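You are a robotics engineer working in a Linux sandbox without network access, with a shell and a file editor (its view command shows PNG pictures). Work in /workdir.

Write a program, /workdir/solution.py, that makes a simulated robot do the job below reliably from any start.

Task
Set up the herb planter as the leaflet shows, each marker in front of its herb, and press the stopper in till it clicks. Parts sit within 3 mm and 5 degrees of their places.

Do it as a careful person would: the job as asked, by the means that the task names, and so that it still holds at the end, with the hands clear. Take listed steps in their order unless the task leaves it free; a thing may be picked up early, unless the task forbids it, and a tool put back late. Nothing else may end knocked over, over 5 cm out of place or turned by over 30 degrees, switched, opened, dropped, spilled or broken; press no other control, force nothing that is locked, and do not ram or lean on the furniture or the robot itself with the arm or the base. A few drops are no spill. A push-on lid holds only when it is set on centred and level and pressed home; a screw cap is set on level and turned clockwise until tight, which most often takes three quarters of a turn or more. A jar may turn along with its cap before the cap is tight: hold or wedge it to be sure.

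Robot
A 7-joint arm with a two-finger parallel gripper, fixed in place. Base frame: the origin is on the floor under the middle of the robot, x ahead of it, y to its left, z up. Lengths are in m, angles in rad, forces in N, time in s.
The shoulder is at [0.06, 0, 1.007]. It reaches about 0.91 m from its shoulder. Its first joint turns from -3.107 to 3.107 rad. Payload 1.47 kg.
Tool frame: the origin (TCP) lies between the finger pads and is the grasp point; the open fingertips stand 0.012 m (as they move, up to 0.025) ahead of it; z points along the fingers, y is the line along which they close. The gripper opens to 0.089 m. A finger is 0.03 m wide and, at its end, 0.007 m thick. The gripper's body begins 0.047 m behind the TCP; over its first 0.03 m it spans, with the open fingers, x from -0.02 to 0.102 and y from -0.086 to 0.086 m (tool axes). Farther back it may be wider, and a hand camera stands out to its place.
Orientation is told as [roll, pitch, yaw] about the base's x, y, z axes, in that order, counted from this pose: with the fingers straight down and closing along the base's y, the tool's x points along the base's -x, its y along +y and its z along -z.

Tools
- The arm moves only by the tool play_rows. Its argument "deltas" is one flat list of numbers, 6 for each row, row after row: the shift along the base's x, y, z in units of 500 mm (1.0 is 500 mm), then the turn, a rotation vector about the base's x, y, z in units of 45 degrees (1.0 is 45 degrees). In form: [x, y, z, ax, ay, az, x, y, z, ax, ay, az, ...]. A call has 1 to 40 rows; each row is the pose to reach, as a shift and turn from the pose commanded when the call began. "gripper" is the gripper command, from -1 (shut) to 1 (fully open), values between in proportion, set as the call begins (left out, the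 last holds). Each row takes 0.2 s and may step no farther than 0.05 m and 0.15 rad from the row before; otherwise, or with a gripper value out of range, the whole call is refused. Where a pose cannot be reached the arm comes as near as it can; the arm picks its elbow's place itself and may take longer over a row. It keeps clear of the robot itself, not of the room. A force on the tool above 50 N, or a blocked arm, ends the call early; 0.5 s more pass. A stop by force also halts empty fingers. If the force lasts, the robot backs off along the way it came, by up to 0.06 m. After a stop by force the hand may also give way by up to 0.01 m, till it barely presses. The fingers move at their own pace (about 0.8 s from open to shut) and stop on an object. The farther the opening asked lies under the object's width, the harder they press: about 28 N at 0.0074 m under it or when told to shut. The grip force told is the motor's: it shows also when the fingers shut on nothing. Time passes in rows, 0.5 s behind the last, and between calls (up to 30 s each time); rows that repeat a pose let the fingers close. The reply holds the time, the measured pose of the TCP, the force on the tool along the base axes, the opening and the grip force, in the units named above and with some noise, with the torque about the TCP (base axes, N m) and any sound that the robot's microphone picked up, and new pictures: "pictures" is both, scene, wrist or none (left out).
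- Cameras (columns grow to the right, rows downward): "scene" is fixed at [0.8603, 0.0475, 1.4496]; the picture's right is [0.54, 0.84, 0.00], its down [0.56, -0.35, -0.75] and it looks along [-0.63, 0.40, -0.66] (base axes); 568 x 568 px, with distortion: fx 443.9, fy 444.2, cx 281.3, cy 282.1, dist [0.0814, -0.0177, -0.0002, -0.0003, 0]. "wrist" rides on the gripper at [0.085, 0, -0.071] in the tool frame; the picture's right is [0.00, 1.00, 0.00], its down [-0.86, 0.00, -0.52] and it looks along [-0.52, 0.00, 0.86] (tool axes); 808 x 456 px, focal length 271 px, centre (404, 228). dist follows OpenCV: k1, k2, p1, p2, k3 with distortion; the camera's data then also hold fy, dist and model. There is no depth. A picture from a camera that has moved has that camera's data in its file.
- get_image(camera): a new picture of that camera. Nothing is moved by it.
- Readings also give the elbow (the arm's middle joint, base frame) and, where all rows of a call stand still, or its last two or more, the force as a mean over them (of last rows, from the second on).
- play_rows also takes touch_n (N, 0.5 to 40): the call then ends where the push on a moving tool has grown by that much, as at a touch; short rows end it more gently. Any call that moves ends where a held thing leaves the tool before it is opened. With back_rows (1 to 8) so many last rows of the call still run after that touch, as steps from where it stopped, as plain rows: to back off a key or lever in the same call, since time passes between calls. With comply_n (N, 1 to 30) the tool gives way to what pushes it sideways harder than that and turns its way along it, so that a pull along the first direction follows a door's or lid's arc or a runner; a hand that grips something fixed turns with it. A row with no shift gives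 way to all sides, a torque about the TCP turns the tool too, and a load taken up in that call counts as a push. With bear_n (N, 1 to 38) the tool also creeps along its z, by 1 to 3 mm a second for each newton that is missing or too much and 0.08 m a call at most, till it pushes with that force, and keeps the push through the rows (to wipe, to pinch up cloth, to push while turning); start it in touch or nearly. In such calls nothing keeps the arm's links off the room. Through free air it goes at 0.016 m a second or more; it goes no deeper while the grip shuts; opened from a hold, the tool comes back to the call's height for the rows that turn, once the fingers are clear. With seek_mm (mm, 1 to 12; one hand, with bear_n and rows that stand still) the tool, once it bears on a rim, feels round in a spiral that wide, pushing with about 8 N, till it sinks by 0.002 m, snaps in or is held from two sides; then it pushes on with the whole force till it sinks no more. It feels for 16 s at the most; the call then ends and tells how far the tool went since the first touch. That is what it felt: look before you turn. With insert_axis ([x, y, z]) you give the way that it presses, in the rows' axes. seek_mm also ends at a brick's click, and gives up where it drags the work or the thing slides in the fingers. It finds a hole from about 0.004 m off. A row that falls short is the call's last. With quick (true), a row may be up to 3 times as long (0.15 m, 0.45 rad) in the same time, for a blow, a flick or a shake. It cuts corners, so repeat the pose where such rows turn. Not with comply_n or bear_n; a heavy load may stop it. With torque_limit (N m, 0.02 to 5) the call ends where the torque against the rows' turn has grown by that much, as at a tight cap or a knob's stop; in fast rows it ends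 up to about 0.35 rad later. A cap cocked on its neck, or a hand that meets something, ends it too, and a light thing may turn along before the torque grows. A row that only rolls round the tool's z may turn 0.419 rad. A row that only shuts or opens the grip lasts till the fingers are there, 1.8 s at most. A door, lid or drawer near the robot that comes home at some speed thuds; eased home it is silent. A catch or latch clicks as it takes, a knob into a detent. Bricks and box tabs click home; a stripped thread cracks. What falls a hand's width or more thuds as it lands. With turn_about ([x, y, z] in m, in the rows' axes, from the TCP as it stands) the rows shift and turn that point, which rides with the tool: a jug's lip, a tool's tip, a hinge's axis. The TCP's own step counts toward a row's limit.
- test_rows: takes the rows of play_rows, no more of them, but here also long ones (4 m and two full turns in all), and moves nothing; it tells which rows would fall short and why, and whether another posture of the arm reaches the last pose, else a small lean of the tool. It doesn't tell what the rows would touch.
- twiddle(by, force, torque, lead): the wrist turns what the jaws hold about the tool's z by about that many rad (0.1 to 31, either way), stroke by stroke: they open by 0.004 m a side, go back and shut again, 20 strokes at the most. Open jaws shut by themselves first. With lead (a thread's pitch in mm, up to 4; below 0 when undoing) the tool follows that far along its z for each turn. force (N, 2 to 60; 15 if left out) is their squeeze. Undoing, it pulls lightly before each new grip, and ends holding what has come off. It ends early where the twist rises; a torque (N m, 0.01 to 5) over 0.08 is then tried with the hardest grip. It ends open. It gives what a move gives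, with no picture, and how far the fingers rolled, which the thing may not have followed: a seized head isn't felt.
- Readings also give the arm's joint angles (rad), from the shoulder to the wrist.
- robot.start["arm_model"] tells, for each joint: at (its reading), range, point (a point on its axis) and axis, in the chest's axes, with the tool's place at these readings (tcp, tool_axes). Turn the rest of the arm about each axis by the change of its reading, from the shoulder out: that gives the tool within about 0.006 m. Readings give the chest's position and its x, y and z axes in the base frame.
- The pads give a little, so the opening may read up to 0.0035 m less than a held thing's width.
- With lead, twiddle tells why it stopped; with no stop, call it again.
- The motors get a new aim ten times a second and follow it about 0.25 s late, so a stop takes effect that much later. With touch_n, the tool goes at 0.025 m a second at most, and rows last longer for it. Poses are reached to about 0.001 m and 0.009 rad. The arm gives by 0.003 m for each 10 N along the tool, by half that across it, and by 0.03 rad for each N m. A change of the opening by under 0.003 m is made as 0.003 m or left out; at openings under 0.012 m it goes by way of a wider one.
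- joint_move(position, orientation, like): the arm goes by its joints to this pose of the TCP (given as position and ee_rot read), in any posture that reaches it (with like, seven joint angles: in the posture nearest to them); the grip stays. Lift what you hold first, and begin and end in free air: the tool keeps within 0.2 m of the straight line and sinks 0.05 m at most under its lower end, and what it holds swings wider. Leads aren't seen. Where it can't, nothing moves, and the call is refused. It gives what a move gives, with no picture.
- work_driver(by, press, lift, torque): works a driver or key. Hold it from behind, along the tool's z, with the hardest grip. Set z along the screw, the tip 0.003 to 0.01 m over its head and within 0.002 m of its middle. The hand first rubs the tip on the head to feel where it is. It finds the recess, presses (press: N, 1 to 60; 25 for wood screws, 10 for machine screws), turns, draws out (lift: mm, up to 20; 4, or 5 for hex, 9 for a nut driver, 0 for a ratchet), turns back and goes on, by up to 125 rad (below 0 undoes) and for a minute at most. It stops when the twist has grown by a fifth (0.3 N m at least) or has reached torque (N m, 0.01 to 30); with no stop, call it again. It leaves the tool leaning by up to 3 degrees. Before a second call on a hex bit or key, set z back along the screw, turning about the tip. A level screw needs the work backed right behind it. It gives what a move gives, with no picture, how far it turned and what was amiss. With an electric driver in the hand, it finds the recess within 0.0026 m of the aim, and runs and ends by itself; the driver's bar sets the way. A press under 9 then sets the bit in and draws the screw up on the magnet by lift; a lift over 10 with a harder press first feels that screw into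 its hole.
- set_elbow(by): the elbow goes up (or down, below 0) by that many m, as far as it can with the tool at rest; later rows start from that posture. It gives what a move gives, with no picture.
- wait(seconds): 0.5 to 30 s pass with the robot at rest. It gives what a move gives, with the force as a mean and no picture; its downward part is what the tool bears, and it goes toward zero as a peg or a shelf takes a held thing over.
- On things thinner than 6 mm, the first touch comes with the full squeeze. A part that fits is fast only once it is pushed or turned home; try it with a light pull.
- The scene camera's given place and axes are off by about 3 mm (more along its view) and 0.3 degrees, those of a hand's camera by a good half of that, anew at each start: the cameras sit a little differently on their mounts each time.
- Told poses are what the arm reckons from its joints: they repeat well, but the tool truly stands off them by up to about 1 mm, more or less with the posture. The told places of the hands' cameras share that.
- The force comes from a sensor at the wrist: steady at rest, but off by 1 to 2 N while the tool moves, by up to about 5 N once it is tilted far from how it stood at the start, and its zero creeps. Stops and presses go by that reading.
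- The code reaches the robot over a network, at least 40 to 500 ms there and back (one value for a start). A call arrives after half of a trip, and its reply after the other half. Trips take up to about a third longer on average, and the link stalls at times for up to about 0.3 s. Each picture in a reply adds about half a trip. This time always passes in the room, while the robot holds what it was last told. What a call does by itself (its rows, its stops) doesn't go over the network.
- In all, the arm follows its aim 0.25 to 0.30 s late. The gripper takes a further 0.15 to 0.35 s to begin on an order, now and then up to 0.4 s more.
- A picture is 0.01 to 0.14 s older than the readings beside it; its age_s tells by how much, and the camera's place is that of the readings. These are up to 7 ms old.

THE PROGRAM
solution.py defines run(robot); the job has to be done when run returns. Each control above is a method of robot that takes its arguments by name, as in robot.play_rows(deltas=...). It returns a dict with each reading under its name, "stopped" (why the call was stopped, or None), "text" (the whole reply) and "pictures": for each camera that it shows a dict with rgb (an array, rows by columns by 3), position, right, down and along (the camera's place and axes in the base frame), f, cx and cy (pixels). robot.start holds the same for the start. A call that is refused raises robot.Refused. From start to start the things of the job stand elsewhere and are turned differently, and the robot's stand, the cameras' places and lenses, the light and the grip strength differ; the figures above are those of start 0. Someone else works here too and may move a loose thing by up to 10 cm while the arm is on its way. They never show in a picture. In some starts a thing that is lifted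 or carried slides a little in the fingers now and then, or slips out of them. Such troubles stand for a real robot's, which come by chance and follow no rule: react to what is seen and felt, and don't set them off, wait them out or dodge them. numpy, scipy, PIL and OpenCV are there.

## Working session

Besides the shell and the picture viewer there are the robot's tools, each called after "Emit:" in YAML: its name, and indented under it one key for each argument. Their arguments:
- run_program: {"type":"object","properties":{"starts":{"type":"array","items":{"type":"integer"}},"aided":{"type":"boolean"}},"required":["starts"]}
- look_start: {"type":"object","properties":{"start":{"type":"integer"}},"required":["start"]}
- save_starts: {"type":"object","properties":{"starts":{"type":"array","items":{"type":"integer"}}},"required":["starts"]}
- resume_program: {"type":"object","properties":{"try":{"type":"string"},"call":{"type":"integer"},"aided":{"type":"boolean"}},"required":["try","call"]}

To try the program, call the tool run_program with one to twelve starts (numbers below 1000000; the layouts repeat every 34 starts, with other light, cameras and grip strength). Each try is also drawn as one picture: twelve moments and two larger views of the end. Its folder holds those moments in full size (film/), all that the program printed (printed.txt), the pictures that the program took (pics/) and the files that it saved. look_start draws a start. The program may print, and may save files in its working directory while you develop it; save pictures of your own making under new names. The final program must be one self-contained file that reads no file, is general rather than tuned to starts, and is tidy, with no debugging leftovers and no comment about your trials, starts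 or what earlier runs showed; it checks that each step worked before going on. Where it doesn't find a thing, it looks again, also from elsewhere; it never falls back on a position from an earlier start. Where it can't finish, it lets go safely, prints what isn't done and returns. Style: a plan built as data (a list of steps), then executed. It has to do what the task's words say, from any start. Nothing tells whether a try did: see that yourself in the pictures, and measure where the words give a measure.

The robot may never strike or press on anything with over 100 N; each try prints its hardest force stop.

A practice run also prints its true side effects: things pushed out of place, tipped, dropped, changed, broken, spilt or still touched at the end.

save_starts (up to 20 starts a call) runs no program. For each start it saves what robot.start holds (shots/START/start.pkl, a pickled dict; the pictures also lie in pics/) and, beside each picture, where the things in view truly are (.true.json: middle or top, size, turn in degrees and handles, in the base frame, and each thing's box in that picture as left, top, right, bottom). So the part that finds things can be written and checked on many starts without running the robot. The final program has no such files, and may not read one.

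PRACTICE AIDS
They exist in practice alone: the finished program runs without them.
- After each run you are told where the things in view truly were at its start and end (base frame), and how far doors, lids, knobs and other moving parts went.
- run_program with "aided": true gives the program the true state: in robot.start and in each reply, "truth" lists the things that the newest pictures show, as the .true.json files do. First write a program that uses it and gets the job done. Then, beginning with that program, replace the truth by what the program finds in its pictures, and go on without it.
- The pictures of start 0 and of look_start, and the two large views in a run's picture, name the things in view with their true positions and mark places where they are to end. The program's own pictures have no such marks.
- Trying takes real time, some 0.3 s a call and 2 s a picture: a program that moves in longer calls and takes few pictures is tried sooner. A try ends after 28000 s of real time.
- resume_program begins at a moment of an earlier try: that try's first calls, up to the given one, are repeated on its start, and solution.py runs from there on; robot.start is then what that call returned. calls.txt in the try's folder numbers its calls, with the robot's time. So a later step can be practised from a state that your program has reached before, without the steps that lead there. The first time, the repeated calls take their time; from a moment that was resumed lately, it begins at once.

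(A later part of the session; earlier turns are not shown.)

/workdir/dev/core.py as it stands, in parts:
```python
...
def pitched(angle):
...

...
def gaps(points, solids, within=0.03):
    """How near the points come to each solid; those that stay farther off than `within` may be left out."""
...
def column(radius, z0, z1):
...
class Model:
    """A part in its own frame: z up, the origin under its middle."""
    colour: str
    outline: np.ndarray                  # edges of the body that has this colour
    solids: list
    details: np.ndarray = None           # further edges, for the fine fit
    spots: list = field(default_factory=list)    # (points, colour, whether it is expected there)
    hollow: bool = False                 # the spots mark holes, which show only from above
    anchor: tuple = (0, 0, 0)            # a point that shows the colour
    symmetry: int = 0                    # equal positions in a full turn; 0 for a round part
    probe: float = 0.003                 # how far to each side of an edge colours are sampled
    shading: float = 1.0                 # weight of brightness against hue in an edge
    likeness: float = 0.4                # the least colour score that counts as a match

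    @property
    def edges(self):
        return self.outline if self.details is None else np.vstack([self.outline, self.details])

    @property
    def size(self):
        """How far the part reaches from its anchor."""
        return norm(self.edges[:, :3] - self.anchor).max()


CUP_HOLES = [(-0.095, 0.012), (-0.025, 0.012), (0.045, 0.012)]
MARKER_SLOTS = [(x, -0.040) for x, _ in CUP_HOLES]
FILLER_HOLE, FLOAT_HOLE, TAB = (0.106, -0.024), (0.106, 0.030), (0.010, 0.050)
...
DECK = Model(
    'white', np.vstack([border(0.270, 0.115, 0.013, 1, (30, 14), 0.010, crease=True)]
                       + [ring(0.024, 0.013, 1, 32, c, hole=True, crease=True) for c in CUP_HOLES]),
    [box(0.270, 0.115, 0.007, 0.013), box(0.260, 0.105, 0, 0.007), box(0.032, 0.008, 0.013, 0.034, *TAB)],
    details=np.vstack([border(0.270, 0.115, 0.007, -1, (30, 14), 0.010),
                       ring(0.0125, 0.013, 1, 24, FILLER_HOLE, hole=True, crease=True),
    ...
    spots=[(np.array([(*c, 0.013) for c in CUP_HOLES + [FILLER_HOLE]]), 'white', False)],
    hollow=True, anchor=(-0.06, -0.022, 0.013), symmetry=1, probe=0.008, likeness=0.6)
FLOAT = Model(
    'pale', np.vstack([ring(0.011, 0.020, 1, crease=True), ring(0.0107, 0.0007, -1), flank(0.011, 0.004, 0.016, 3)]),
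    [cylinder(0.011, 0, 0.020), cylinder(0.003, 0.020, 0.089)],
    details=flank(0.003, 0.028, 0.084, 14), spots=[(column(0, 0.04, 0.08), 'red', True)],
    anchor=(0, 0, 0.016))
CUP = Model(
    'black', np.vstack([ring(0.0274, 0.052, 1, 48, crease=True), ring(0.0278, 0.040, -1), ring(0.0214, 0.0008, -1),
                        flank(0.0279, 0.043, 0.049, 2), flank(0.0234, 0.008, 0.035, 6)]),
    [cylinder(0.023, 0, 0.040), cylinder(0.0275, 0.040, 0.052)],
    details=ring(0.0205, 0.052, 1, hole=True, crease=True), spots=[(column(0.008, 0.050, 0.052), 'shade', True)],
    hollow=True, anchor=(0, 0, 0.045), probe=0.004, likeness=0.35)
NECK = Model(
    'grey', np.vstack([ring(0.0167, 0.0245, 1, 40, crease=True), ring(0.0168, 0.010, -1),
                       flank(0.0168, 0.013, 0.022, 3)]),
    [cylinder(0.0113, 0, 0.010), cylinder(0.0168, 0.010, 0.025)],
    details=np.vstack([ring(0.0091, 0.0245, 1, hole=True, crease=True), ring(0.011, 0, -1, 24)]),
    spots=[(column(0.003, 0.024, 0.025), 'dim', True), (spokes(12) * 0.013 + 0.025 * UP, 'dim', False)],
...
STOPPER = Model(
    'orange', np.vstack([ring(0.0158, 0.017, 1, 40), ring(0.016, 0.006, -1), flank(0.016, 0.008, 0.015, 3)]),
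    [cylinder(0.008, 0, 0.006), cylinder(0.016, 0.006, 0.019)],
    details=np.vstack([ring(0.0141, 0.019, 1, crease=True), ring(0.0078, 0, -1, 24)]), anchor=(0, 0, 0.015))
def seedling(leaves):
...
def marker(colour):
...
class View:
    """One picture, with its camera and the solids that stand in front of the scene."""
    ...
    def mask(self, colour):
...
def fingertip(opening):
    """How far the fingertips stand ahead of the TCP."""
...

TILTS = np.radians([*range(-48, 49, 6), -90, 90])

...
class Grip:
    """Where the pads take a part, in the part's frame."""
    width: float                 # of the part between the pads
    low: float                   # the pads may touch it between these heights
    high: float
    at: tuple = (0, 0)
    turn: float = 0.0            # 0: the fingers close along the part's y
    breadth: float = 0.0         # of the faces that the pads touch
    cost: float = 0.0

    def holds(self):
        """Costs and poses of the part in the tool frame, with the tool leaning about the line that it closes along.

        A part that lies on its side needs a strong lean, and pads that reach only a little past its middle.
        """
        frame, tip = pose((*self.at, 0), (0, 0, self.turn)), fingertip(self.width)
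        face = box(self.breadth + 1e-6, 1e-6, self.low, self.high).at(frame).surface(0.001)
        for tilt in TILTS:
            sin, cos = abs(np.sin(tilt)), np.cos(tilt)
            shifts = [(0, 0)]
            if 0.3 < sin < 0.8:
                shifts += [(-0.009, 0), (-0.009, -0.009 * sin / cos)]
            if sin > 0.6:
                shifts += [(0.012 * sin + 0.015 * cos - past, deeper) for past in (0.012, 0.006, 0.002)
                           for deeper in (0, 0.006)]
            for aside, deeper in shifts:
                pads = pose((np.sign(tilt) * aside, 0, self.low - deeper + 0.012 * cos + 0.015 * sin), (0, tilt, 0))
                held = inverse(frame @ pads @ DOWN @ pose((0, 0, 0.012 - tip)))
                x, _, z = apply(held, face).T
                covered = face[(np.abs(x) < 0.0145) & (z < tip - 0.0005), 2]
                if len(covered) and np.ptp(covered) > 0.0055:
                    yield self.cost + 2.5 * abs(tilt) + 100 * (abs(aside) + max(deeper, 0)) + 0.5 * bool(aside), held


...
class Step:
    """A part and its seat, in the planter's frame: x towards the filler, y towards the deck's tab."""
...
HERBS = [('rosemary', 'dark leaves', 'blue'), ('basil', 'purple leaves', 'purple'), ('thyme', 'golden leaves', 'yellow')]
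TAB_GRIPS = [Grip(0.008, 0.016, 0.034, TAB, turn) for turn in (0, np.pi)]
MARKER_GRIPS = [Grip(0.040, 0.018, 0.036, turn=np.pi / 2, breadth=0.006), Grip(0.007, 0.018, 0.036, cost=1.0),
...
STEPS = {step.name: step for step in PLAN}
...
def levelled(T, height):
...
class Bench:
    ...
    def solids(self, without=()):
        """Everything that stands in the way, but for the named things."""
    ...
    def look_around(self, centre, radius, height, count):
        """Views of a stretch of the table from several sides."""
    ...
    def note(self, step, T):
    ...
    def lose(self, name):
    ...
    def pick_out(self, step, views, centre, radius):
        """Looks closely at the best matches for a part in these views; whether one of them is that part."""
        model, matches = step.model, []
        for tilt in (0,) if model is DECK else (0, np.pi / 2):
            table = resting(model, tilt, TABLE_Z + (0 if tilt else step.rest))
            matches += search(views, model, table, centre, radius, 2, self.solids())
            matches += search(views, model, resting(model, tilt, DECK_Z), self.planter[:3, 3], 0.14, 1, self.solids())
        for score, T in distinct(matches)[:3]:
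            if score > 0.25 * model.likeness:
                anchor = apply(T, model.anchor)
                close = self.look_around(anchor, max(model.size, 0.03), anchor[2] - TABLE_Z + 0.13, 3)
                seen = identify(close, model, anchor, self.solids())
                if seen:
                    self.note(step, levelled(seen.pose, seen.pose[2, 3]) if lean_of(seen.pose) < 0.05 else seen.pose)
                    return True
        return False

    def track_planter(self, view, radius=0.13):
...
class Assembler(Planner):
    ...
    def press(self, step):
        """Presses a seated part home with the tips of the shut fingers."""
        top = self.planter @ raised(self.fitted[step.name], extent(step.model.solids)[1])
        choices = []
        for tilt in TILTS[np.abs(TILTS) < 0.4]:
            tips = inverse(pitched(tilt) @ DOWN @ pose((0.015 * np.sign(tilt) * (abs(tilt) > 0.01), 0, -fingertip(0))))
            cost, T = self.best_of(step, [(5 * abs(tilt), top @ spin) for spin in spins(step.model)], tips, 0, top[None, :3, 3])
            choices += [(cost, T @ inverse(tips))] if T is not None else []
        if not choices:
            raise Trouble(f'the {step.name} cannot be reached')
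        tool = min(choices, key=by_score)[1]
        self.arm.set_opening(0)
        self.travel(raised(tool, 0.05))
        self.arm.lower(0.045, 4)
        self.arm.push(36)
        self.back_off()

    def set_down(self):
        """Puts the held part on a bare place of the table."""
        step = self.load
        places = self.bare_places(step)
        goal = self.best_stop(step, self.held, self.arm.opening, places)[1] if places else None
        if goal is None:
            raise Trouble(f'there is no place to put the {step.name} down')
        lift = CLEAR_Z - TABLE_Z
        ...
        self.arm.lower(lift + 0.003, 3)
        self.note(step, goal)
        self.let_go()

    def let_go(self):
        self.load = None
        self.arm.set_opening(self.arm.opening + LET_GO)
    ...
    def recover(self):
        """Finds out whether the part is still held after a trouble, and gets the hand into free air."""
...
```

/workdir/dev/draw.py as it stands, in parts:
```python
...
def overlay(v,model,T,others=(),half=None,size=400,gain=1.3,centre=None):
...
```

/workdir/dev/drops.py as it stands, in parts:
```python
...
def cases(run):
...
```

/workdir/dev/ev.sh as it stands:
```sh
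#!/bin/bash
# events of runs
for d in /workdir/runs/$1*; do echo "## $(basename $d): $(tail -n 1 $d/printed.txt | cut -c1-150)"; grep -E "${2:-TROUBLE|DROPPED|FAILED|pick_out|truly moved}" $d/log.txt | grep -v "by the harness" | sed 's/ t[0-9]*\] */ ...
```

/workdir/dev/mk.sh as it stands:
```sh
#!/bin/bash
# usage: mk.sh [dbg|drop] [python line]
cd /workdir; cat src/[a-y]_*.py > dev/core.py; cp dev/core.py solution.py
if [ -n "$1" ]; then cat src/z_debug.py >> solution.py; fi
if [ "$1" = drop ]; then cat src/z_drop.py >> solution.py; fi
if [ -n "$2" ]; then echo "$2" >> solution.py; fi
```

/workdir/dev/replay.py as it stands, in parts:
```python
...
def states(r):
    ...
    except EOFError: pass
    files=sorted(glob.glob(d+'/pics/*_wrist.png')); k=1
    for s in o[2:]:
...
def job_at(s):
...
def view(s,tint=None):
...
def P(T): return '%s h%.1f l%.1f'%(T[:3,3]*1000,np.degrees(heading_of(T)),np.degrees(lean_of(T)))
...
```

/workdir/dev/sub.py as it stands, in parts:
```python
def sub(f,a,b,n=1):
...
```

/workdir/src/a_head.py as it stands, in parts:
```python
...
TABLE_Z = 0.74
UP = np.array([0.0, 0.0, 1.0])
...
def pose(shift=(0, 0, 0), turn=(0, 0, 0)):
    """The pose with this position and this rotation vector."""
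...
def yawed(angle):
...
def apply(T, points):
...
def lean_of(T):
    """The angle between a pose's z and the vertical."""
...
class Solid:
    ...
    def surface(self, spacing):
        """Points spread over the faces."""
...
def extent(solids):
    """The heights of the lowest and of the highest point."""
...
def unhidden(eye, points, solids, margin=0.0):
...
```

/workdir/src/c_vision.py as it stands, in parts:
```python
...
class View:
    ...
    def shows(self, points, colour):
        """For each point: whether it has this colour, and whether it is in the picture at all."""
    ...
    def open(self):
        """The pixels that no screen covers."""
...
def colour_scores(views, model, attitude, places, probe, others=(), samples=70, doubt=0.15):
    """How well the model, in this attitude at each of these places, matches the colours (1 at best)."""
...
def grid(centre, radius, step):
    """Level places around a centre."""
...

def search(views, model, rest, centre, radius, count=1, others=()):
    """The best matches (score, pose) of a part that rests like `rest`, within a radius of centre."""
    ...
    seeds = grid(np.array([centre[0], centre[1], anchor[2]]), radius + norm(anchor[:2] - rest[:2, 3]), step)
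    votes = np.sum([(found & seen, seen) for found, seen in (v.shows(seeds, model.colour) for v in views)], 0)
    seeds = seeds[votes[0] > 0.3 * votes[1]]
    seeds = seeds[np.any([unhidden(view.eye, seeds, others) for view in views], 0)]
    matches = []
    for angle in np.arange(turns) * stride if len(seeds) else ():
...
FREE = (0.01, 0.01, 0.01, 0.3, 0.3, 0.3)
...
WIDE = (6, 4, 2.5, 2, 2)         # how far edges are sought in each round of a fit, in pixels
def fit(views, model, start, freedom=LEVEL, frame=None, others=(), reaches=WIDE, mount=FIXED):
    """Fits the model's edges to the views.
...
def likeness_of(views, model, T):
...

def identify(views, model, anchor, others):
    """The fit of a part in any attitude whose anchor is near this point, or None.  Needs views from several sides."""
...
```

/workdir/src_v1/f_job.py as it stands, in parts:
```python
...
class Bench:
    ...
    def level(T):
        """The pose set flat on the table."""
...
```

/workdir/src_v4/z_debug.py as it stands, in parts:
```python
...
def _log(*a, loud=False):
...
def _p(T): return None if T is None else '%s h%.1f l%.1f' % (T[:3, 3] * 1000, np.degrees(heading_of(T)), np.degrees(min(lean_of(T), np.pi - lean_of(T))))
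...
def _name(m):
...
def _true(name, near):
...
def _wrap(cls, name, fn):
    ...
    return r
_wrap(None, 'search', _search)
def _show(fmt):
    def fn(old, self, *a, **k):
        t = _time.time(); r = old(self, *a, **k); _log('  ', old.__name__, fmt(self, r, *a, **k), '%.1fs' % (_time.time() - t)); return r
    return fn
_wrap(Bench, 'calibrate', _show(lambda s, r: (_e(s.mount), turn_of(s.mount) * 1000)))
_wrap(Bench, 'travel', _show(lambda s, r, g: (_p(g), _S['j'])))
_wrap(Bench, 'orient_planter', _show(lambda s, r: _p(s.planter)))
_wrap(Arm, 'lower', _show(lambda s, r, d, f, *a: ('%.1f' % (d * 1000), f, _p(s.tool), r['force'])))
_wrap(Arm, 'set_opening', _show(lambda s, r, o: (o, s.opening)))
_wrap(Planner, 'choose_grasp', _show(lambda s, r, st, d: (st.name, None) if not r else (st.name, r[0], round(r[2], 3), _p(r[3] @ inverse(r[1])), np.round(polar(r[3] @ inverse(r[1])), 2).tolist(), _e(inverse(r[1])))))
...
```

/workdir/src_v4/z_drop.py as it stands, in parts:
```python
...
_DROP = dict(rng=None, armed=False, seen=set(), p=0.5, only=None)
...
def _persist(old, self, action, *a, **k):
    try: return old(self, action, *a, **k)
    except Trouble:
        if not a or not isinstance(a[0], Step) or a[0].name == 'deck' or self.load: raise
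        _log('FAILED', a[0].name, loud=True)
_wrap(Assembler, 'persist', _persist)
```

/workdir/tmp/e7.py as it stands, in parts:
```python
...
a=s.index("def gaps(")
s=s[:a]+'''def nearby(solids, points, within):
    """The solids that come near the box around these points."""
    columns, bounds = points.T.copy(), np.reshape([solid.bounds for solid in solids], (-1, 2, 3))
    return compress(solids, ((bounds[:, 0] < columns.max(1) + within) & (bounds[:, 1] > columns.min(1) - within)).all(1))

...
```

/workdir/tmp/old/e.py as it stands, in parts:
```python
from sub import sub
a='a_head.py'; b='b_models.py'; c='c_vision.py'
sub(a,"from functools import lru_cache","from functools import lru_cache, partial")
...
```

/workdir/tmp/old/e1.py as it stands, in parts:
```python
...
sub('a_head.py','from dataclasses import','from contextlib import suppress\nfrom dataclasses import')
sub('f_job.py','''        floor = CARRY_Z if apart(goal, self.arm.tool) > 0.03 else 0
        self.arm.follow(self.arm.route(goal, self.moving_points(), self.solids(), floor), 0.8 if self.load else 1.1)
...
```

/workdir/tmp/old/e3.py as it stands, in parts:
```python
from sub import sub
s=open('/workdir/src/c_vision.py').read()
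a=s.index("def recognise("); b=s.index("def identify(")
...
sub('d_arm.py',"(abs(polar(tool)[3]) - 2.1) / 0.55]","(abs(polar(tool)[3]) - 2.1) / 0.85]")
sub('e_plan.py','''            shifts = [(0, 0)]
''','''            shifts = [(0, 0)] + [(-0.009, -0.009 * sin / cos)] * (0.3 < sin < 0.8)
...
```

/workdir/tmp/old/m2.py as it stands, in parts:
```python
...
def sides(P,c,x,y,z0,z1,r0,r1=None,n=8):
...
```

```bash
cd /workdir; cat > dev/t1.py <<'E'
from sub import sub
s=open('/workdir/src/c_vision.py').read()
i=s.index('def identify(')
s=s[:i]+'''def attitudes(model):
    """Turns that cover all the ways that a part can lie; the deck is taken to lie about level."""
    step = np.clip(2.5 * model.probe / model.size, 0.14, 0.3)
    for tilt in np.linspace(0, np.pi, 1 if model is DECK else 2 * round(np.pi / 2 / step) + 1):
        for way in np.linspace(0, 2 * np.pi, int(2 * np.pi * np.sin(tilt) / step) + 1, endpoint=False):
            for spin in spins(model, step):
                yield yawed(way) @ pose(turn=(tilt, 0, 0)) @ spin


def spins(model, step):
    turn = 2 * np.pi / model.symmetry if model.symmetry else 0
    return [yawed(angle) for angle in np.linspace(0, turn, int(turn / step) + 1, endpoint=False)]


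def identify(views, model, anchor, others):
    """The fit of a part in any attitude whose anchor is near this point, or None.  Needs views from several sides."""
    step = 1.5 * model.probe
    seeds = np.vstack([grid(anchor + rise * UP, 0.03, step) for rise in np.arange(-0.03, 0.031, step)])
    seeds = coloured(views, model, seeds, others, 0.6)
    body, matches = np.vstack([solid.surface(0.008) for solid in model.solids]), []
    for attitude in attitudes(model):
        places = seeds - attitude[:3, :3] @ model.anchor
        places = places[places[:, 2] + (body @ attitude[2, :3]).min() > TABLE_Z - step]
        if len(places):
            scores = colour_scores(views, model, attitude, places, model.probe, samples=20)
            matches.append((scores.max(), pose(places[scores.argmax()]) @ attitude))
    fits = []
    for _, T in sorted(matches, key=by_score, reverse=True)[:30]:
        seen = fit(views, model, T, FREE, pose(apply(T, body.mean(0))), others, (9, *WIDE))
        likeness, points = likeness_of(views, model, seen.pose), apply(seen.pose, body)
        sunk = max(TABLE_Z - points[:, 2].min(), 0)
        if seen.quality > 0.5 and seen.points >= 30 and likeness > 0.5 and sunk < 0.006:
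            fits.append((seen.quality + 0.1 * likeness - 30 * sunk, seen))
    return max(fits, key=by_score, default=(0, None))[1]
'''
s=s.replace('for spin in spins(model, step)','for spin in twirls(model, step)').replace('def spins(model, step)','def twirls(model, step)')
open('/workdir/src/c_vision.py','w').write(s)
sub('c_vision.py','''    votes = np.sum([(found & seen, seen) for found, seen in (v.shows(seeds, model.colour) for v in views)], 0)
    seeds = seeds[votes[0] > 0.3 * votes[1]]
    seeds = seeds[np.any([unhidden(view.eye, seeds, others) for view in views], 0)]
''','''    seeds = coloured(views, model, seeds, others, 0.3)
''')
sub('c_vision.py','''def search(''','''def coloured(views, model, points, others, share):
    """Those of the points that are in sight and have the part's colour in more than this share of the views."""
    votes = np.sum([(found & seen, seen) for found, seen in (view.shows(points, model.colour) for view in views)], 0)
    points = points[votes[0] > share * votes[1]]
    return points[np.any([unhidden(view.eye, points, others) for view in views], 0)]


def search(''')
E
dev/py dev/t1.py; dev/mk.sh dbg; cat > dev/ident.py <<'E'
from drops import *
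import time
def middle(name,T):
    lo,hi=extent(STEPS[name].model.solids); return apply(T,(0,0,{'deck':0.017}.get(name,(lo+hi)/2)))
def test(r,only=''):
    for k,name,t,ss,dist in cases(r):
        if not re.search(only,name): continue
        j=job_at(ss[-1]); j.loose.pop(name,None); vs=[view(s) for s in ss]; m=STEPS[name].model; t0=time.time()
        c=np.array(t['centre'],float)
        if name=='deck': c=apply(pose(c,(0,0,np.radians(t['yaw']))),(-0.06,-0.022,-0.004))
        if name=='float':
            ax=np.array([np.sin(np.radians(t['yaw'])),-np.cos(np.radians(t['yaw'])),0])*np.sin(np.radians(t['tilt']))+UP*np.cos(np.radians(t['tilt']))
            pts=np.vstack([grid(c+z*UP,0.05,0.004) for z in np.arange(-0.04,0.041,0.004)]); pts=coloured(vs,m,pts,[],0.9); c=pts.mean(0) if len(pts) else c
        f=identify(vs,m,c,j.solids())
        print(r,k,name,'tilt',t['tilt'],'z',t['centre'][2],'|',None if not f else 'q%.2f n%d like%.1f lean%.0f d%s'%(f.quality,f.points,likeness_of(vs,m,f.pose),np.degrees(lean_of(f.pose)),(middle(name,f.pose)-t['centre'])*1000),'%.0fs'%(time.time()-t0),flush=True)
if __name__=='__main__':
    for r in sys.argv[2:]: test(r,sys.argv[1])
E
dev/py dev/ident.py . 020_start111 020_start114 021_start166 > tmp/i0.txt 2>&1 & dev/py dev/ident.py . 020_start113 > tmp/i1.txt 2>&1; wait; cat tmp/i0.txt tmp/i1.txt
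```

```text
020_start111 23 float tilt 82 z 0.757 | None 8s
020_start114 40 rosemary cup tilt 0 z 0.837 | q0.83 n314 like2.5 lean0 d[ 1.01  0.23 -0.03] 4s
020_start114 58 basil cup tilt 83 z 0.765 | q0.72 n323 like2.1 lean83 d[ 0.98 -0.39 -0.36] 3s
021_start166 100 thyme seedling tilt 32 z 0.792 | q0.84 n153 like3.3 lean32 d[-0.72 -0.51 -0.16] 2s
021_start166 107 thyme seedling tilt 32 z 0.792 | q0.86 n140 like2.3 lean32 d[-0.45 -0.54 -0.41] 2s
020_start113 42 rosemary cup tilt 0 z 0.766 | None 2s
020_start113 54 rosemary cup tilt 83 z 0.765 | None 0s
020_start113 66 rosemary cup tilt 0 z 0.766 | None 2s
020_start113 90 basil cup tilt 0 z 0.837 | None 3s
020_start113 105 thyme cup tilt 83 z 0.765 | None 2s
020_start113 125 basil seedling tilt 0 z 0.791 | None 0s
020_start113 146 rosemary marker tilt 90 z 0.743 | None 0s
020_start113 245 basil marker tilt 90 z 0.76 | None 0s
020_start113 255 basil marker tilt 90 z 0.76 | None 0s
020_start113 402 stopper tilt 0 z 0.835 | None 0s
020_start113 405 stopper tilt 0 z 0.835 | None 0s
```

```bash
cd /workdir; sed -i "s|files=sorted(glob.glob(d+'/pics/\*_wrist.png'))|files=sorted(glob.glob(d+'/pics/*_wrist.png'),key=lambda f:int(os.path.basename(f).split('_')[0]))|" dev/replay.py; dev/py dev/ident.py . 020_start113 > tmp/i1.txt 2>&1 & cat > dev/t2.py <<'E'
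from drops import *
k,name,t,ss,dist=cases('020_start111')[0]
vs=[view(s) for s in ss]; T=states('020_start111')[24]['loose']['float']; print(P(T))
ims=[overlay(v,FLOAT,T,half=0.09) for v in vs]
for v in vs:
    w=View.__new__(View); w.__dict__.update(v.__dict__); w.lens=dict(v.lens,rgb=np.dstack([v.mask('red')*255,v.mask('pale')*255,v.mask('pale')*255]).astype(np.uint8)); ims.append(overlay(w,FLOAT,T,half=0.09))
sgrid(ims,3)
f=identify(vs,FLOAT,apply(T,FLOAT.anchor),[]); print(f and (P(f.pose),f.quality))
E
dev/py dev/t2.py; wait; cat tmp/i1.txt
```

```text
[457.66 342.27 751.21] h-62.9 l81.5
('[457.66 342.29 751.24] h-64.3 l81.5', np.float32(0.9382142))
020_start113 42 rosemary cup tilt 0 z 0.766 | q0.59 n94 like0.9 lean163 d[1.16 1.41 7.15] 3s
020_start113 54 rosemary cup tilt 83 z 0.765 | q0.71 n243 like1.6 lean82 d[ 0.73  0.99 -1.04] 3s
020_start113 66 rosemary cup tilt 0 z 0.766 | q0.54 n181 like1.8 lean4 d[6.08 1.25 6.21] 3s
020_start113 90 basil cup tilt 0 z 0.837 | q0.83 n320 like2.2 lean1 d[ 1.03  0.81 -0.49] 5s
020_start113 105 thyme cup tilt 83 z 0.765 | q0.67 n320 like2.0 lean83 d[ 0.56  1.14 -1.03] 3s
020_start113 125 basil seedling tilt 0 z 0.791 | q0.94 n99 like2.7 lean0 d[ 0.19  0.21 -0.37] 2s
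020_start113 146 rosemary marker tilt 90 z 0.743 | q0.89 n178 like3.7 lean90 d[-0.2  -0.06  0.37] 21s
020_start113 245 basil marker tilt 90 z 0.76 | q0.91 n171 like2.6 lean90 d[-0.35  0.64  0.01] 18s
020_start113 255 basil marker tilt 90 z 0.76 | q0.91 n159 like2.6 lean90 d[-0.57  0.42 -0.35] 22s
020_start113 402 stopper tilt 0 z 0.835 | q0.86 n223 like2.5 lean0 d[0.15 0.3  0.73] 2s
020_start113 405 stopper tilt 0 z 0.835 | q0.84 n223 like2.5 lean0 d[-0.3   0.11  1.48] 2s
```

View /workdir/tmp/a.png

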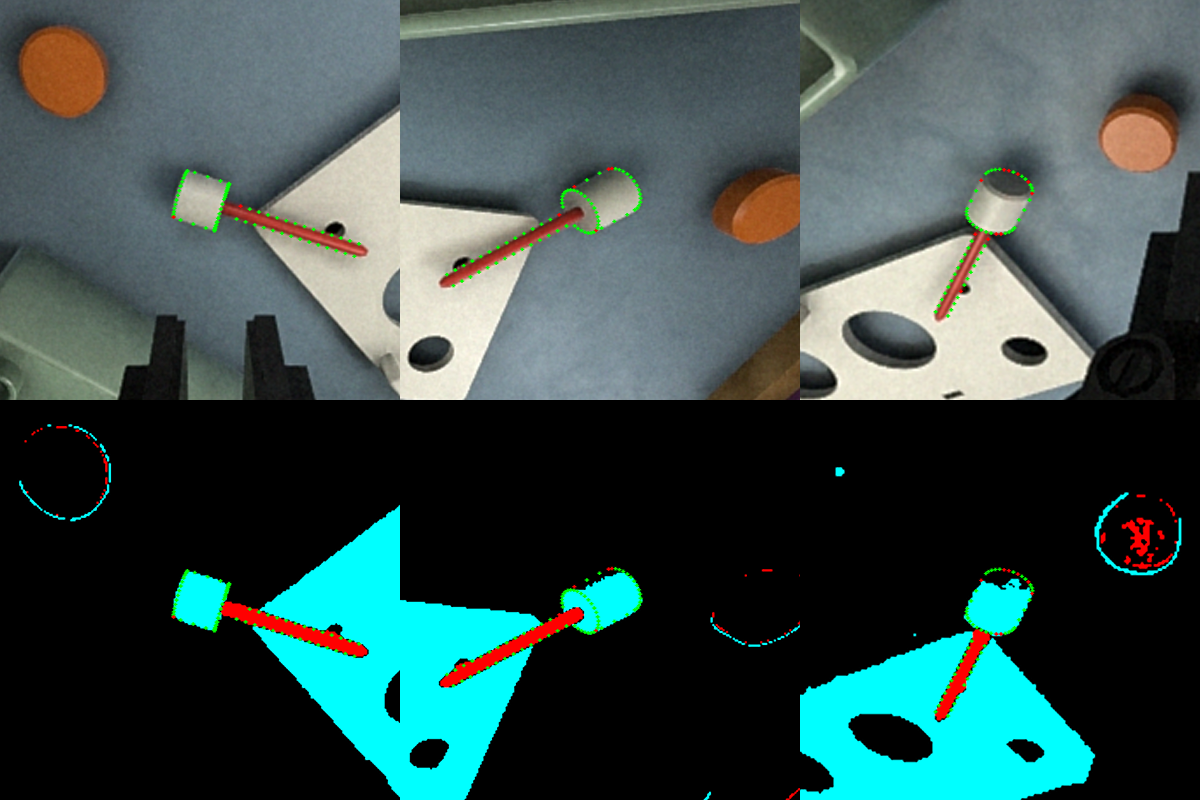

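```bash
cd /workdir; cat > dev/t1.py <<'E'
from sub import sub
s=open('/workdir/src/c_vision.py').read()
i=s.index('def attitudes(')
s=s[:i]+'''def attitudes(model):
    """Turns that cover all the ways that a part can lie."""
    def spread(angle):
        return np.linspace(0, angle, int(angle / step) + 1, endpoint=False)

    step = np.clip(2.5 * model.probe / model.size, 0.16, 0.3)
    for tilt in np.linspace(0, model.tipping, 2 * round(model.tipping / 2 / step) + 1):
        for way in spread(2 * np.pi * np.sin(tilt)) / max(np.sin(tilt), 1e-6):
            for spin in spread(model.symmetry and 2 * np.pi / model.symmetry):
                yield yawed(way) @ pose(turn=(tilt, 0, 0)) @ yawed(spin)


def identify(views, model, anchor, others):
    """The fit of a part in any attitude whose anchor is near this point, or None.  Needs views from several sides."""
    step, radius = 1.5 * model.probe, max(0.03, 0.3 * model.size)
    seeds = np.vstack([grid(anchor + rise * UP, radius, step) for rise in np.arange(-radius, radius, step)])
    seeds = coloured(views, model, seeds, others, 0.6)
    body, matches, fits = np.vstack([solid.surface(0.006) for solid in model.solids]), [], []
    for attitude in attitudes(model):
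        places = seeds - attitude[:3, :3] @ model.anchor
        places = places[places[:, 2] + (body @ attitude[2, :3]).min() > TABLE_Z - step]
        if len(places):
            scores = colour_scores(views, model, attitude, places, model.probe, samples=20)
            matches.append((scores.max(), pose(places[scores.argmax()]) @ attitude))
    for _, T in sorted(matches, key=by_score, reverse=True)[:30]:
        seen = fit(views, model, T, FREE, pose(apply(T, body.mean(0))), others, (9, *WIDE))
        likeness, points = likeness_of(views, model, seen.pose), apply(seen.pose, body)
        height = points[:, 2].min() - TABLE_Z
        supported = height > -0.006 and min(height, gaps(points, others).min()) < 0.006
        if supported and seen.quality > 0.5 and seen.points >= 30 and likeness > 0.5:
            fits.append((seen.quality + 0.1 * likeness + 30 * min(height, 0), seen))
    return max(fits, key=by_score, default=(0, None))[1]
'''
open('/workdir/src/c_vision.py','w').write(s)
sub('b_models.py','''    likeness: float = 0.4                # the least colour score that counts as a match
''','''    likeness: float = 0.4                # the least colour score that counts as a match
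    tipping: float = np.pi               # how far from upright it may come to lie
''')
sub('b_models.py','''symmetry=1, probe=0.008, likeness=0.6)''','''symmetry=1, probe=0.008, likeness=0.6, tipping=0.65)''')
sub('b_models.py','''[(column(0, 0.04, 0.08), 'red', True)],
    anchor=(0, 0, 0.016))''','''[(column(0, 0.04, 0.08), 'red', True)],
    anchor=(0, 0, 0.016), tipping=2.2)''')
sub('e_plan.py','''    cost: float = 0.0

''','''    cost: float = 0.0
    flipped: bool = False        # the hand comes from the part's underside, and heights count downwards
    tilts: tuple = TILTS

''')
sub('e_plan.py','''TILTS = np.radians([*range(-48, 49, 6), -90, 90])''','''TILTS = tuple(np.radians([*range(-48, 49, 6), -90, 90]))
SMALL_TILTS = tuple(np.radians(range(-18, 19, 6)))''')
sub('e_plan.py','''        frame, tip = pose((*self.at, 0), (0, 0, self.turn)), fingertip(self.width)
''','''        frame, tip = pose((*self.at, 0), (0, 0, self.turn)) @ pitched(np.pi * self.flipped), fingertip(self.width)
''')
sub('e_plan.py','for tilt in TILTS:','for tilt in self.tilts:')
s=open('/workdir/src/e_plan.py').read()
i=s.index('TAB_GRIPS =')
s=s[:i]+'''DECK_GRIPS = [grip for turn in (0, np.pi) for grip in (
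    Grip(0.008, 0.016, 0.034, TAB, turn),
    Grip(0.0326, 0.004, 0.013, (0.010, 0.012), turn + np.pi / 2, cost=8, tilts=(0,)))]       # through two of its holes
CUP_GRIPS = [Grip(0.055, 0.040, 0.052), Grip(0.046, -0.024, -0.004, flipped=True)]
SEEDLING_GRIPS = [Grip(0.036, 0.042, 0.058), Grip(0.036, 0.049, 0.058, cost=1.5)]
MARKER_GRIPS = [Grip(0.040, 0.018, 0.036, turn=np.pi / 2, breadth=0.006), Grip(0.007, 0.018, 0.036, cost=1.0),
                Grip(0.007, 0.022, 0.036, cost=1.5), Grip(0.007, 0.025, 0.036, cost=2.0)]
NECK_GRIPS = [Grip(0.034, 0.012, 0.024), Grip(0.034, -0.023, -0.010, flipped=True)]
STOPPER_GRIPS = [Grip(0.032, 0.008, 0.017), Grip(0.032, -0.017, -0.006, flipped=True)]

PLAN = [
    Step('float', FLOAT, (*FLOAT_HOLE, 0.0045), 0.013, 0.0012, [Grip(0.006, 0.064, 0.088)]),
    Step('deck', DECK, (0, 0, 0.058), 0.007, 0.0016, DECK_GRIPS, hover=0.033),
    *[Step(f'{herb} cup', CUP, (*hole, 0.031), 0.040, 0.002, CUP_GRIPS)
      for (herb, _, _), hole in zip(HERBS, CUP_HOLES)],
    *[Step(f'{herb} seedling', seedling(leaves), (*hole, 0.035), 0.048, 0.0024, SEEDLING_GRIPS)
      for (herb, leaves, _), hole in zip(HERBS, CUP_HOLES)],
    *[Step(f'{herb} marker', marker(colour), (*slot, 0.057), 0.014, 0.0008, MARKER_GRIPS, rest=0.004)
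      for (herb, _, colour), slot in zip(HERBS, MARKER_SLOTS)],
    Step('filler neck', NECK, (*FILLER_HOLE, 0.061), 0.010, 0.0009, NECK_GRIPS),
    Step('stopper', STOPPER, (*FILLER_HOLE, 0.080), 0.006, 0.0009, STOPPER_GRIPS, host='filler neck', snaps=True),
]
STEPS = {step.name: step for step in PLAN}
'''
open('/workdir/src/e_plan.py','w').write(s)
sub('f_job.py','for tilt in TILTS[np.abs(TILTS) < 0.4]:','for tilt in SMALL_TILTS:')
sub('f_job.py','''        self.note(step, goal)
        self.let_go()
''','''        self.note(step, goal)
        self.let_go()
        if lean_of(goal) > 0.1:          # it may roll or tip
            self.lose(step.name)
''')
sub('f_job.py','''        model, matches = step.model, []
''','''        model, matches, fits = step.model, [], []
''')
sub('f_job.py','''            if score > 0.25 * model.likeness:
                anchor = apply(T, model.anchor)
                close = self.look_around(anchor, max(model.size, 0.03), anchor[2] - TABLE_Z + 0.13, 3)
                seen = identify(close, model, anchor, self.solids())
                if seen:
                    self.note(step, levelled(seen.pose, seen.pose[2, 3]) if lean_of(seen.pose) < 0.05 else seen.pose)
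                    return True
        return False
''','''            if score > 0.25 * model.likeness and all(seen.quality < 0.65 for seen in fits):
                anchor = apply(T, model.anchor)
                close = self.look_around(anchor, max(model.size, 0.03), anchor[2] - TABLE_Z + 0.13, 3)
                fits += filter(None, [identify(close, model, anchor, self.solids())])
        if fits:
            T = max(fits, key=lambda seen: seen.quality).pose
            self.note(step, levelled(T, T[2, 3]) if lean_of(T) < 0.05 else T)
        return bool(fits)
''')
sub('z_debug.py','''_wrap(None, 'search', _search)
''','''_wrap(None, 'search', _search)
def _ident(old, views, model, *a):
    global _log
    t = _time.time(); keep = _log; _log = lambda *a, **k: None
    try: f = old(views, model, *a)
    finally: _log = keep
    _log('    identify', _name(model), len(views), a[0] * 1000, f and 'q%.2f n%d %s %s' % (f.quality, f.points, _p(f.pose), _true(_name(model), f.pose)), '%.0fs' % (_time.time() - t))
    return f
_wrap(None, 'identify', _ident)
''')
sub('z_drop.py','''    try: return old(self, action, *a, **k)
    except Trouble:
        if not a or not isinstance(a[0], Step) or a[0].name == 'deck' or self.load: raise
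        _log('FAILED', a[0].name, loud=True)
''','''    if a and isinstance(a[0], Step): k['attempts'] = _DROP.get('attempts', 5)
    if a and isinstance(a[0], Step) and _DROP.get('skip') and any(n in a[0].name for n in _DROP['skip']): return
    try: return old(self, action, *a, **k)
    except Trouble:
        if not a or not isinstance(a[0], Step) or a[0].name in ('deck', 'filler neck') or 'cup' in a[0].name or self.load: raise
        _log('FAILED', a[0].name, loud=True); self.recover()
''')
E
dev/py dev/t1.py; dev/mk.sh drop; cat > dev/t2.py <<'E'
from core import *
for m in (FLOAT,DECK,CUP,NECK,STOPPER,STEPS['basil marker'].model,STEPS['basil seedling'].model): print(m.colour,len(list(attitudes(m))))
for s in PLAN: print(s.name,[len(list(g.holds())) for g in s.grips])
E
dev/py dev/t2.py;  dev/py dev/ident.py . 020_start112 020_start114 021_start166; cat src/z_drop.py | sed -n 12,24p
```

```text
pale 419
white 2560
black 323
grey 261
orange 137
purple 5984
brown 137
float [71]
deck [61, 1, 61, 1]
rosemary cup [45, 63]
basil cup [45, 63]
thyme cup [45, 63]
rosemary seedling [59, 23]
basil seedling [59, 23]
thyme seedling [59, 23]
rosemary marker [67, 61, 51, 43]
basil marker [67, 61, 51, 43]
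thyme marker [67, 61, 51, 43]
filler neck [45, 47]
stopper [23, 43]
020_start114 40 rosemary cup tilt 0 z 0.837 | q0.85 n312 like2.6 lean0 d[ 1.    0.23 -0.04] 4s
020_start114 58 basil cup tilt 83 z 0.765 | q0.75 n324 like1.9 lean83 d[ 1.   -0.4  -0.37] 3s
021_start166 100 thyme seedling tilt 32 z 0.792 | q0.84 n152 like3.4 lean32 d[-0.71 -0.49 -0.15] 2s
021_start166 107 thyme seedling tilt 32 z 0.792 | q0.87 n141 like2.3 lean32 d[-0.48 -0.56 -0.44] 2s
_wrap(Assembler, 'place', _place)
def _play(old, self, start, poses, **o):
    D = _DROP; j = _S['job']
    if D['armed'] and j.load and len(poses) > 5 and not o:
        D['armed'] = False
        k = int(D['rng'].integers(1, len(poses) - 3))
        old(self, start, poses[:k])
        old(self, poses[k - 1], poses[k:k + 4], gripper=float(2 * (self.opening + 0.012) / FULL_OPENING - 1))
        old(self, self.tool, [self.tool] * 5, gripper=-1.0)
        _log('DROPPED', j.load.name, 'at', _p(self.tool @ j.held), 'planter frame', apply(inverse(j.planter), self.tool[:3, 3]) * 1000)
        return dict(stopped='dropped by the harness')
    return old(self, start, poses, **o)
_wrap(Arm, 'play', _play)
```

```bash
cd /workdir; sed -i 's/if D\[.armed.\] and j.load and len(poses) > 5 and not o:/if D["armed"] and j.load and len(poses) > 5 and not o and not (len(poses) == 40 and D["rng"].random() < 0.3):/' src/z_drop.py; dev/mk.sh dbg
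```

```text
(no output)
```

Emit:
run_program:
  starts: [200,173,181,192,201,198]
  aided: true

```text
start 200: the program ran to its end; ended at 800 s after 323 calls; force stops 0; side effects: none; picture: runs/023_start200/film.png
truly, at the start (base frame, m): green herb planter middle [0.673, 0.272, 0.772], turned 135.0 degrees; water level float middle [0.607, -0.036, 0.784], turned -67.0 degrees; planter deck middle [0.507, 0.121, 0.757], turned -40.0 degrees; planting cup middle [0.311, 0.247, 0.766], turned 78.0 degrees; rosemary seedling middle [0.449, 0.466, 0.791], turned 85.0 degrees; rosemary marker middle [0.805, -0.083, 0.762], turned 12.0 degrees; planting cup middle [0.362, 0.582, 0.766], turned 149.0 degrees; purple basil seedling middle [0.372, 0.325, 0.791], turned -84.0 degrees; basil marker middle [0.676, -0.111, 0.762], turned 12.0 degrees; planting cup middle [0.34, 0.428, 0.766], turned 117.0 degrees; golden thyme seedling middle [0.26, 0.305, 0.791], turned -52.0 degrees; thyme marker middle [0.741, -0.097, 0.762], turned 12.0 degrees; filler neck middle [0.675, 0.003, 0.752], turned 1.0 degrees; filler stopper middle [0.814, 0.061, 0.749], turned -31.0 degrees; stock carton middle [0.127, 0.495, 0.751], turned 50.0 degrees; butter portion middle [0.223, 0.583, 0.751], turned 35.0 degrees
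truly, at the end (base frame, m): green herb planter middle [0.673, 0.272, 0.772], turned 135.0 degrees; water level float middle [0.577, 0.326, 0.789], turned -173.0 degrees; planter deck middle [0.673, 0.273, 0.815], turned 135.0 degrees; planting cup middle [0.731, 0.196, 0.797], turned 171.0 degrees; rosemary seedling middle [0.731, 0.197, 0.826], turned 133.0 degrees; rosemary marker middle [0.769, 0.234, 0.815], turned -45.0 degrees; planting cup middle [0.683, 0.247, 0.797], turned -53.0 degrees; purple basil seedling middle [0.683, 0.248, 0.826], turned -40.0 degrees; basil marker middle [0.719, 0.283, 0.815], turned -45.0 degrees; planting cup middle [0.632, 0.296, 0.797], turned -108.0 degrees; golden thyme seedling middle [0.632, 0.296, 0.826], turned -65.0 degrees; thyme marker middle [0.669, 0.333, 0.815], turned 136.0 degrees; filler neck middle [0.615, 0.365, 0.813], turned -104.0 degrees; filler stopper middle [0.615, 0.365, 0.83], turned -32.0 degrees; leaflet middle [0.835, 0.425, 0.873], turned -36.0 degrees
The herb planter is set up.

start 173: the program ran to its end; ended at 722 s after 307 calls; force stops 0; side effects: none; picture: runs/023_start173/film.png
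truly, at the start (base frame, m): green herb planter middle [0.473, -0.379, 0.772], turned -83.0 degrees; water level float middle [0.428, -0.553, 0.784], turned -122.0 degrees; planter deck middle [0.298, -0.343, 0.757], turned -92.0 degrees; planting cup middle [0.576, -0.191, 0.766], turned 93.0 degrees; rosemary seedling middle [0.511, -0.06, 0.791], turned 68.0 degrees; rosemary marker middle [0.462, -0.655, 0.762], turned -1.0 degrees; planting cup middle [0.691, -0.181, 0.766], turned 128.0 degrees; purple basil seedling middle [0.414, -0.144, 0.791], turned -134.0 degrees; basil marker middle [0.33, -0.652, 0.762], turned -1.0 degrees; planting cup middle [0.639, 0.021, 0.766], turned -20.0 degrees; golden thyme seedling middle [0.403, -0.056, 0.791], turned -147.0 degrees; thyme marker middle [0.396, -0.653, 0.762], turned -1.0 degrees; filler neck middle [0.359, -0.582, 0.752], turned -140.0 degrees; filler stopper middle [0.586, -0.604, 0.749], turned -75.0 degrees
truly, at the end (base frame, m): green herb planter middle [0.474, -0.379, 0.772], turned -83.0 degrees; water level float middle [0.516, -0.482, 0.789], turned -85.0 degrees; planter deck middle [0.474, -0.38, 0.815], turned -83.0 degrees; planting cup middle [0.484, -0.354, 0.797], turned 175.0 degrees; rosemary seedling middle [0.475, -0.284, 0.826], turned -88.0 degrees; rosemary marker middle [0.423, -0.291, 0.815], turned 98.0 degrees; planting cup middle [0.491, -0.424, 0.797], turned 150.0 degrees; purple basil seedling middle [0.483, -0.355, 0.826], turned -65.0 degrees; basil marker middle [0.432, -0.36, 0.815], turned 98.0 degrees; planting cup middle [0.475, -0.284, 0.797], turned 107.0 degrees; golden thyme seedling middle [0.492, -0.424, 0.826], turned -140.0 degrees; thyme marker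 middle [0.441, -0.43, 0.815], turned 97.0 degrees; filler neck middle [0.464, -0.489, 0.813], turned -133.0 degrees; filler stopper middle [0.464, -0.489, 0.83], turned -38.0 degrees; marker holder middle [0.395, -0.654, 0.749], turned -91.0 degrees; leaflet middle [0.747, -0.505, 0.873], turned -82.0 degrees
The herb planter is set up.

start 181: the program ran to its end; ended at 713 s after 307 calls; force stops 0; side effects: none; picture: runs/023_start181/film.png
truly, at the start (base frame, m): green herb planter middle [0.439, 0.445, 0.772], turned -37.0 degrees; water level float middle [0.406, 0.135, 0.784], turned -28.0 degrees; planter deck middle [0.313, 0.324, 0.757], turned 146.0 degrees; planting cup middle [0.08, 0.406, 0.766], turned -131.0 degrees; rosemary seedling middle [0.107, 0.713, 0.791], turned 60.0 degrees; rosemary marker middle [0.587, 0.169, 0.762], turned 26.0 degrees; planting cup middle [0.076, 0.593, 0.766], turned -23.0 degrees; purple basil seedling middle [0.157, 0.655, 0.791], turned 66.0 degrees; basil marker middle [0.468, 0.11, 0.762], turned 26.0 degrees; planting cup middle [0.221, 0.574, 0.766], turned -91.0 degrees; golden thyme seedling middle [0.154, 0.507, 0.791], turned 122.0 degrees; thyme marker middle [0.528, 0.139, 0.762], turned 26.0 degrees; filler neck middle [0.603, 0.306, 0.752], turned -1.0 degrees; filler stopper middle [0.635, 0.357, 0.749], turned -41.0 degrees
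truly, at the end (base frame, m): green herb planter middle [0.439, 0.445, 0.772], turned -37.0 degrees; water level float middle [0.541, 0.406, 0.789], turned 27.0 degrees; planter deck middle [0.439, 0.446, 0.815], turned -37.0 degrees; planting cup middle [0.426, 0.47, 0.797], turned -138.0 degrees; rosemary seedling middle [0.37, 0.513, 0.826], turned 96.0 degrees; rosemary marker middle [0.339, 0.471, 0.815], turned 143.0 degrees; planting cup middle [0.481, 0.428, 0.797], turned 91.0 degrees; purple basil seedling middle [0.425, 0.471, 0.826], turned 59.0 degrees; basil marker middle [0.395, 0.429, 0.815], turned -38.0 degrees; planting cup middle [0.37, 0.513, 0.797], turned 158.0 degrees; golden thyme seedling middle [0.481, 0.428, 0.826], turned -123.0 degrees; thyme marker middle [0.451, 0.387, 0.815], turned 143.0 degrees; filler neck middle [0.51, 0.363, 0.813], turned 53.0 degrees; filler stopper middle [0.51, 0.363, 0.83], turned 27.0 degrees; marker holder middle [0.527, 0.139, 0.749], turned -64.0 degrees; leaflet middle [0.651, 0.531, 0.873], turned -44.0 degrees
The herb planter is set up.

start 192: the program ran to its end; ended at 802 s after 305 calls; force stops 0; side effects: none; picture: runs/023_start192/film.png
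truly, at the start (base frame, m): green herb planter middle [0.326, 0.498, 0.772], turned -42.0 degrees; water level float middle [0.38, 0.222, 0.784], turned -81.0 degrees; planter deck middle [0.233, 0.37, 0.757], turned 137.0 degrees; planting cup middle [0.061, 0.52, 0.766], turned 1.0 degrees; rosemary seedling middle [-0.025, 0.62, 0.791], turned 179.0 degrees; rosemary marker middle [0.639, 0.384, 0.762], turned 33.0 degrees; planting cup middle [0.152, 0.61, 0.766], turned 24.0 degrees; purple basil seedling middle [0.213, 0.779, 0.791], turned 121.0 degrees; basil marker middle [0.529, 0.312, 0.762], turned 33.0 degrees; planting cup middle [0.21, 0.683, 0.766], turned 52.0 degrees; golden thyme seedling middle [-0.001, 0.715, 0.791], turned 153.0 degrees; thyme marker middle [0.584, 0.348, 0.762], turned 33.0 degrees; filler neck middle [0.48, 0.101, 0.752], turned 140.0 degrees; filler stopper middle [0.527, 0.413, 0.749], turned -50.0 degrees
truly, at the end (base frame, m): green herb planter middle [0.326, 0.498, 0.772], turned -42.0 degrees; water level float middle [0.425, 0.45, 0.789], turned -47.0 degrees; planter deck middle [0.326, 0.498, 0.815], turned -42.0 degrees; planting cup middle [0.367, 0.477, 0.797], turned 108.0 degrees; rosemary seedling middle [0.262, 0.572, 0.826], turned 109.0 degrees; rosemary marker middle [0.229, 0.532, 0.815], turned -42.0 degrees; planting cup middle [0.315, 0.525, 0.797], turned 13.0 degrees; purple basil seedling middle [0.316, 0.525, 0.826], turned -123.0 degrees; basil marker middle [0.281, 0.485, 0.815], turned -42.0 degrees; planting cup middle [0.262, 0.571, 0.797], turned -108.0 degrees; golden thyme seedling middle [0.367, 0.478, 0.826], turned 37.0 degrees; thyme marker middle [0.333, 0.439, 0.815],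 turned -42.0 degrees; filler neck middle [0.389, 0.41, 0.813], turned -171.0 degrees; filler stopper middle [0.389, 0.41, 0.83], turned 0.0 degrees; marker holder middle [0.584, 0.348, 0.749], turned -57.0 degrees
truly, parts that move: brown mailer right front ear turns from 90 (shut) to 0 (open) degrees: -0 at the start, -0 to -0 on the way, -0 at the end
The herb planter is set up.

start 201: the program ran to its end; ended at 730 s after 315 calls; force stops 0; side effects: none; picture: runs/023_start201/film.png
truly, at the start (base frame, m): green herb planter middle [0.585, 0.17, 0.772], turned -90.0 degrees; water level float middle [0.477, -0.042, 0.784], turned -77.0 degrees; planter deck middle [0.422, 0.139, 0.757], turned 79.0 degrees; planting cup middle [0.386, 0.471, 0.766], turned -70.0 degrees; rosemary seedling middle [0.589, 0.392, 0.791], turned -36.0 degrees; rosemary marker middle [0.549, -0.099, 0.762], turned 12.0 degrees; planting cup middle [0.712, 0.223, 0.766], turned -153.0 degrees; purple basil seedling middle [0.692, 0.123, 0.791], turned 28.0 degrees; basil marker middle [0.42, -0.125, 0.762], turned 12.0 degrees; planting cup middle [0.527, 0.565, 0.766], turned -43.0 degrees; golden thyme seedling middle [0.399, 0.344, 0.791], turned 33.0 degrees; thyme marker middle [0.485, -0.112, 0.762], turned 12.0 degrees; filler neck middle [0.698, -0.109, 0.752], turned -114.0 degrees; filler stopper middle [0.717, -0.023, 0.749], turned -61.0 degrees; marker holder middle [0.485, -0.112, 0.749], turned -78.0 degrees
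truly, at the end (base frame, m): green herb planter middle [0.585, 0.17, 0.772], turned -90.0 degrees; water level float middle [0.615, 0.064, 0.789], turned -49.0 degrees; planter deck middle [0.585, 0.17, 0.815], turned -90.0 degrees; planting cup middle [0.598, 0.265, 0.797], turned 82.0 degrees; rosemary seedling middle [0.598, 0.266, 0.826], turned 113.0 degrees; rosemary marker middle [0.545, 0.265, 0.815], turned 91.0 degrees; planting cup middle [0.597, 0.125, 0.797], turned -123.0 degrees; purple basil seedling middle [0.597, 0.195, 0.826], turned 176.0 degrees; basil marker middle [0.546, 0.195, 0.815], turned 90.0 degrees; planting cup middle [0.598, 0.196, 0.797], turned -149.0 degrees; golden thyme seedling middle [0.598, 0.125, 0.826], turned 161.0 degrees; thyme marker middle [0.546, 0.124, 0.815], turned -90.0 degrees; filler neck middle [0.563, 0.064, 0.813], turned -85.0 degrees; filler stopper middle [0.563, 0.064, 0.83], turned -16.0 degrees; marker holder middle [0.484, -0.112, 0.749], turned -78.0 degrees; leaflet middle [0.908, 0.159, 0.873], turned -97.0 degrees
The herb planter is set up.

start 198: the program ran to its end; ended at 815 s after 296 calls; force stops 0; side effects: none; picture: runs/023_start198/film.png
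truly, at the start (base frame, m): green herb planter middle [0.455, 0.472, 0.772], turned -40.0 degrees; water level float middle [0.482, 0.223, 0.784], turned -54.0 degrees; planter deck middle [0.345, 0.331, 0.757], turned -56.0 degrees; planting cup middle [0.206, 0.664, 0.766], turned -112.0 degrees; rosemary seedling middle [0.314, 0.593, 0.791], turned -58.0 degrees; rosemary marker middle [0.712, 0.331, 0.762], turned 32.0 degrees; planting cup middle [0.123, 0.569, 0.766], turned -141.0 degrees; purple basil seedling middle [0.315, 0.756, 0.791], turned -48.0 degrees; basil marker middle [0.6, 0.262, 0.762], turned 32.0 degrees; planting cup middle [0.068, 0.627, 0.766], turned 38.0 degrees; golden thyme seedling middle [0.181, 0.504, 0.791], turned 21.0 degrees; thyme marker middle [0.656, 0.296, 0.762], turned 32.0 degrees; filler neck middle [0.512, 0.175, 0.752], turned 19.0 degrees; filler stopper middle [0.632, 0.396, 0.749], turned 61.0 degrees; marker holder middle [0.656, 0.296, 0.749], turned -58.0 degrees
truly, at the end (base frame, m): green herb planter middle [0.455, 0.472, 0.772], turned -40.0 degrees; water level float middle [0.556, 0.427, 0.789], turned -4.0 degrees; planter deck middle [0.455, 0.472, 0.815], turned -40.0 degrees; planting cup middle [0.39, 0.543, 0.797], turned -150.0 degrees; rosemary seedling middle [0.389, 0.543, 0.826], turned 114.0 degrees; rosemary marker middle [0.356, 0.502, 0.815], turned 140.0 degrees; planting cup middle [0.497, 0.452, 0.797], turned -31.0 degrees; purple basil seedling middle [0.444, 0.497, 0.826], turned 47.0 degrees; basil marker middle [0.41, 0.458, 0.815], turned -41.0 degrees; planting cup middle [0.443, 0.497, 0.797], turned -120.0 degrees; golden thyme seedling middle [0.497, 0.452, 0.826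], turned 132.0 degrees; thyme marker middle [0.464, 0.413, 0.815], turned -41.0 degrees; filler neck middle [0.522, 0.386, 0.813], turned 68.0 degrees; filler stopper middle [0.522, 0.386, 0.83], turned 51.0 degrees; marker holder middle [0.655, 0.296, 0.749], turned -58.0 degrees
The herb planter is set up.
```

```bash
cd /workdir; dev/ev.sh 023; grep -c unwind runs/023*/log.txt; dev/mk.sh
```

```text
## 023_start173: The herb planter is set up.
[c212 p70] TROUBLE a move was refused: it found no way there; nothing moved ['straighten', 'unwind', 'call']
## 023_start181: The herb planter is set up.
## 023_start192: The herb planter is set up.
[c255 p83] truly moved filler neck [-11. 85. 0.] tilt 0 yaw 140.0
## 023_start198: The herb planter is set up.
## 023_start200: The herb planter is set up.
[c42 p18] TROUBLE the planter is not where it was ['complete', 'place', 'watch']
[c49 p21] TROUBLE the planter is not where it was ['complete', 'place', 'watch']
[c66 p26] truly moved planter deck [ 2. 59. 0.] tilt 0 yaw -35.0
## 023_start201: The herb planter is set up.
runs/023_start173/log.txt:5
runs/023_start181/log.txt:4
runs/023_start192/log.txt:2
runs/023_start198/log.txt:2
runs/023_start200/log.txt:3
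runs/023_start201/log.txt:2
```

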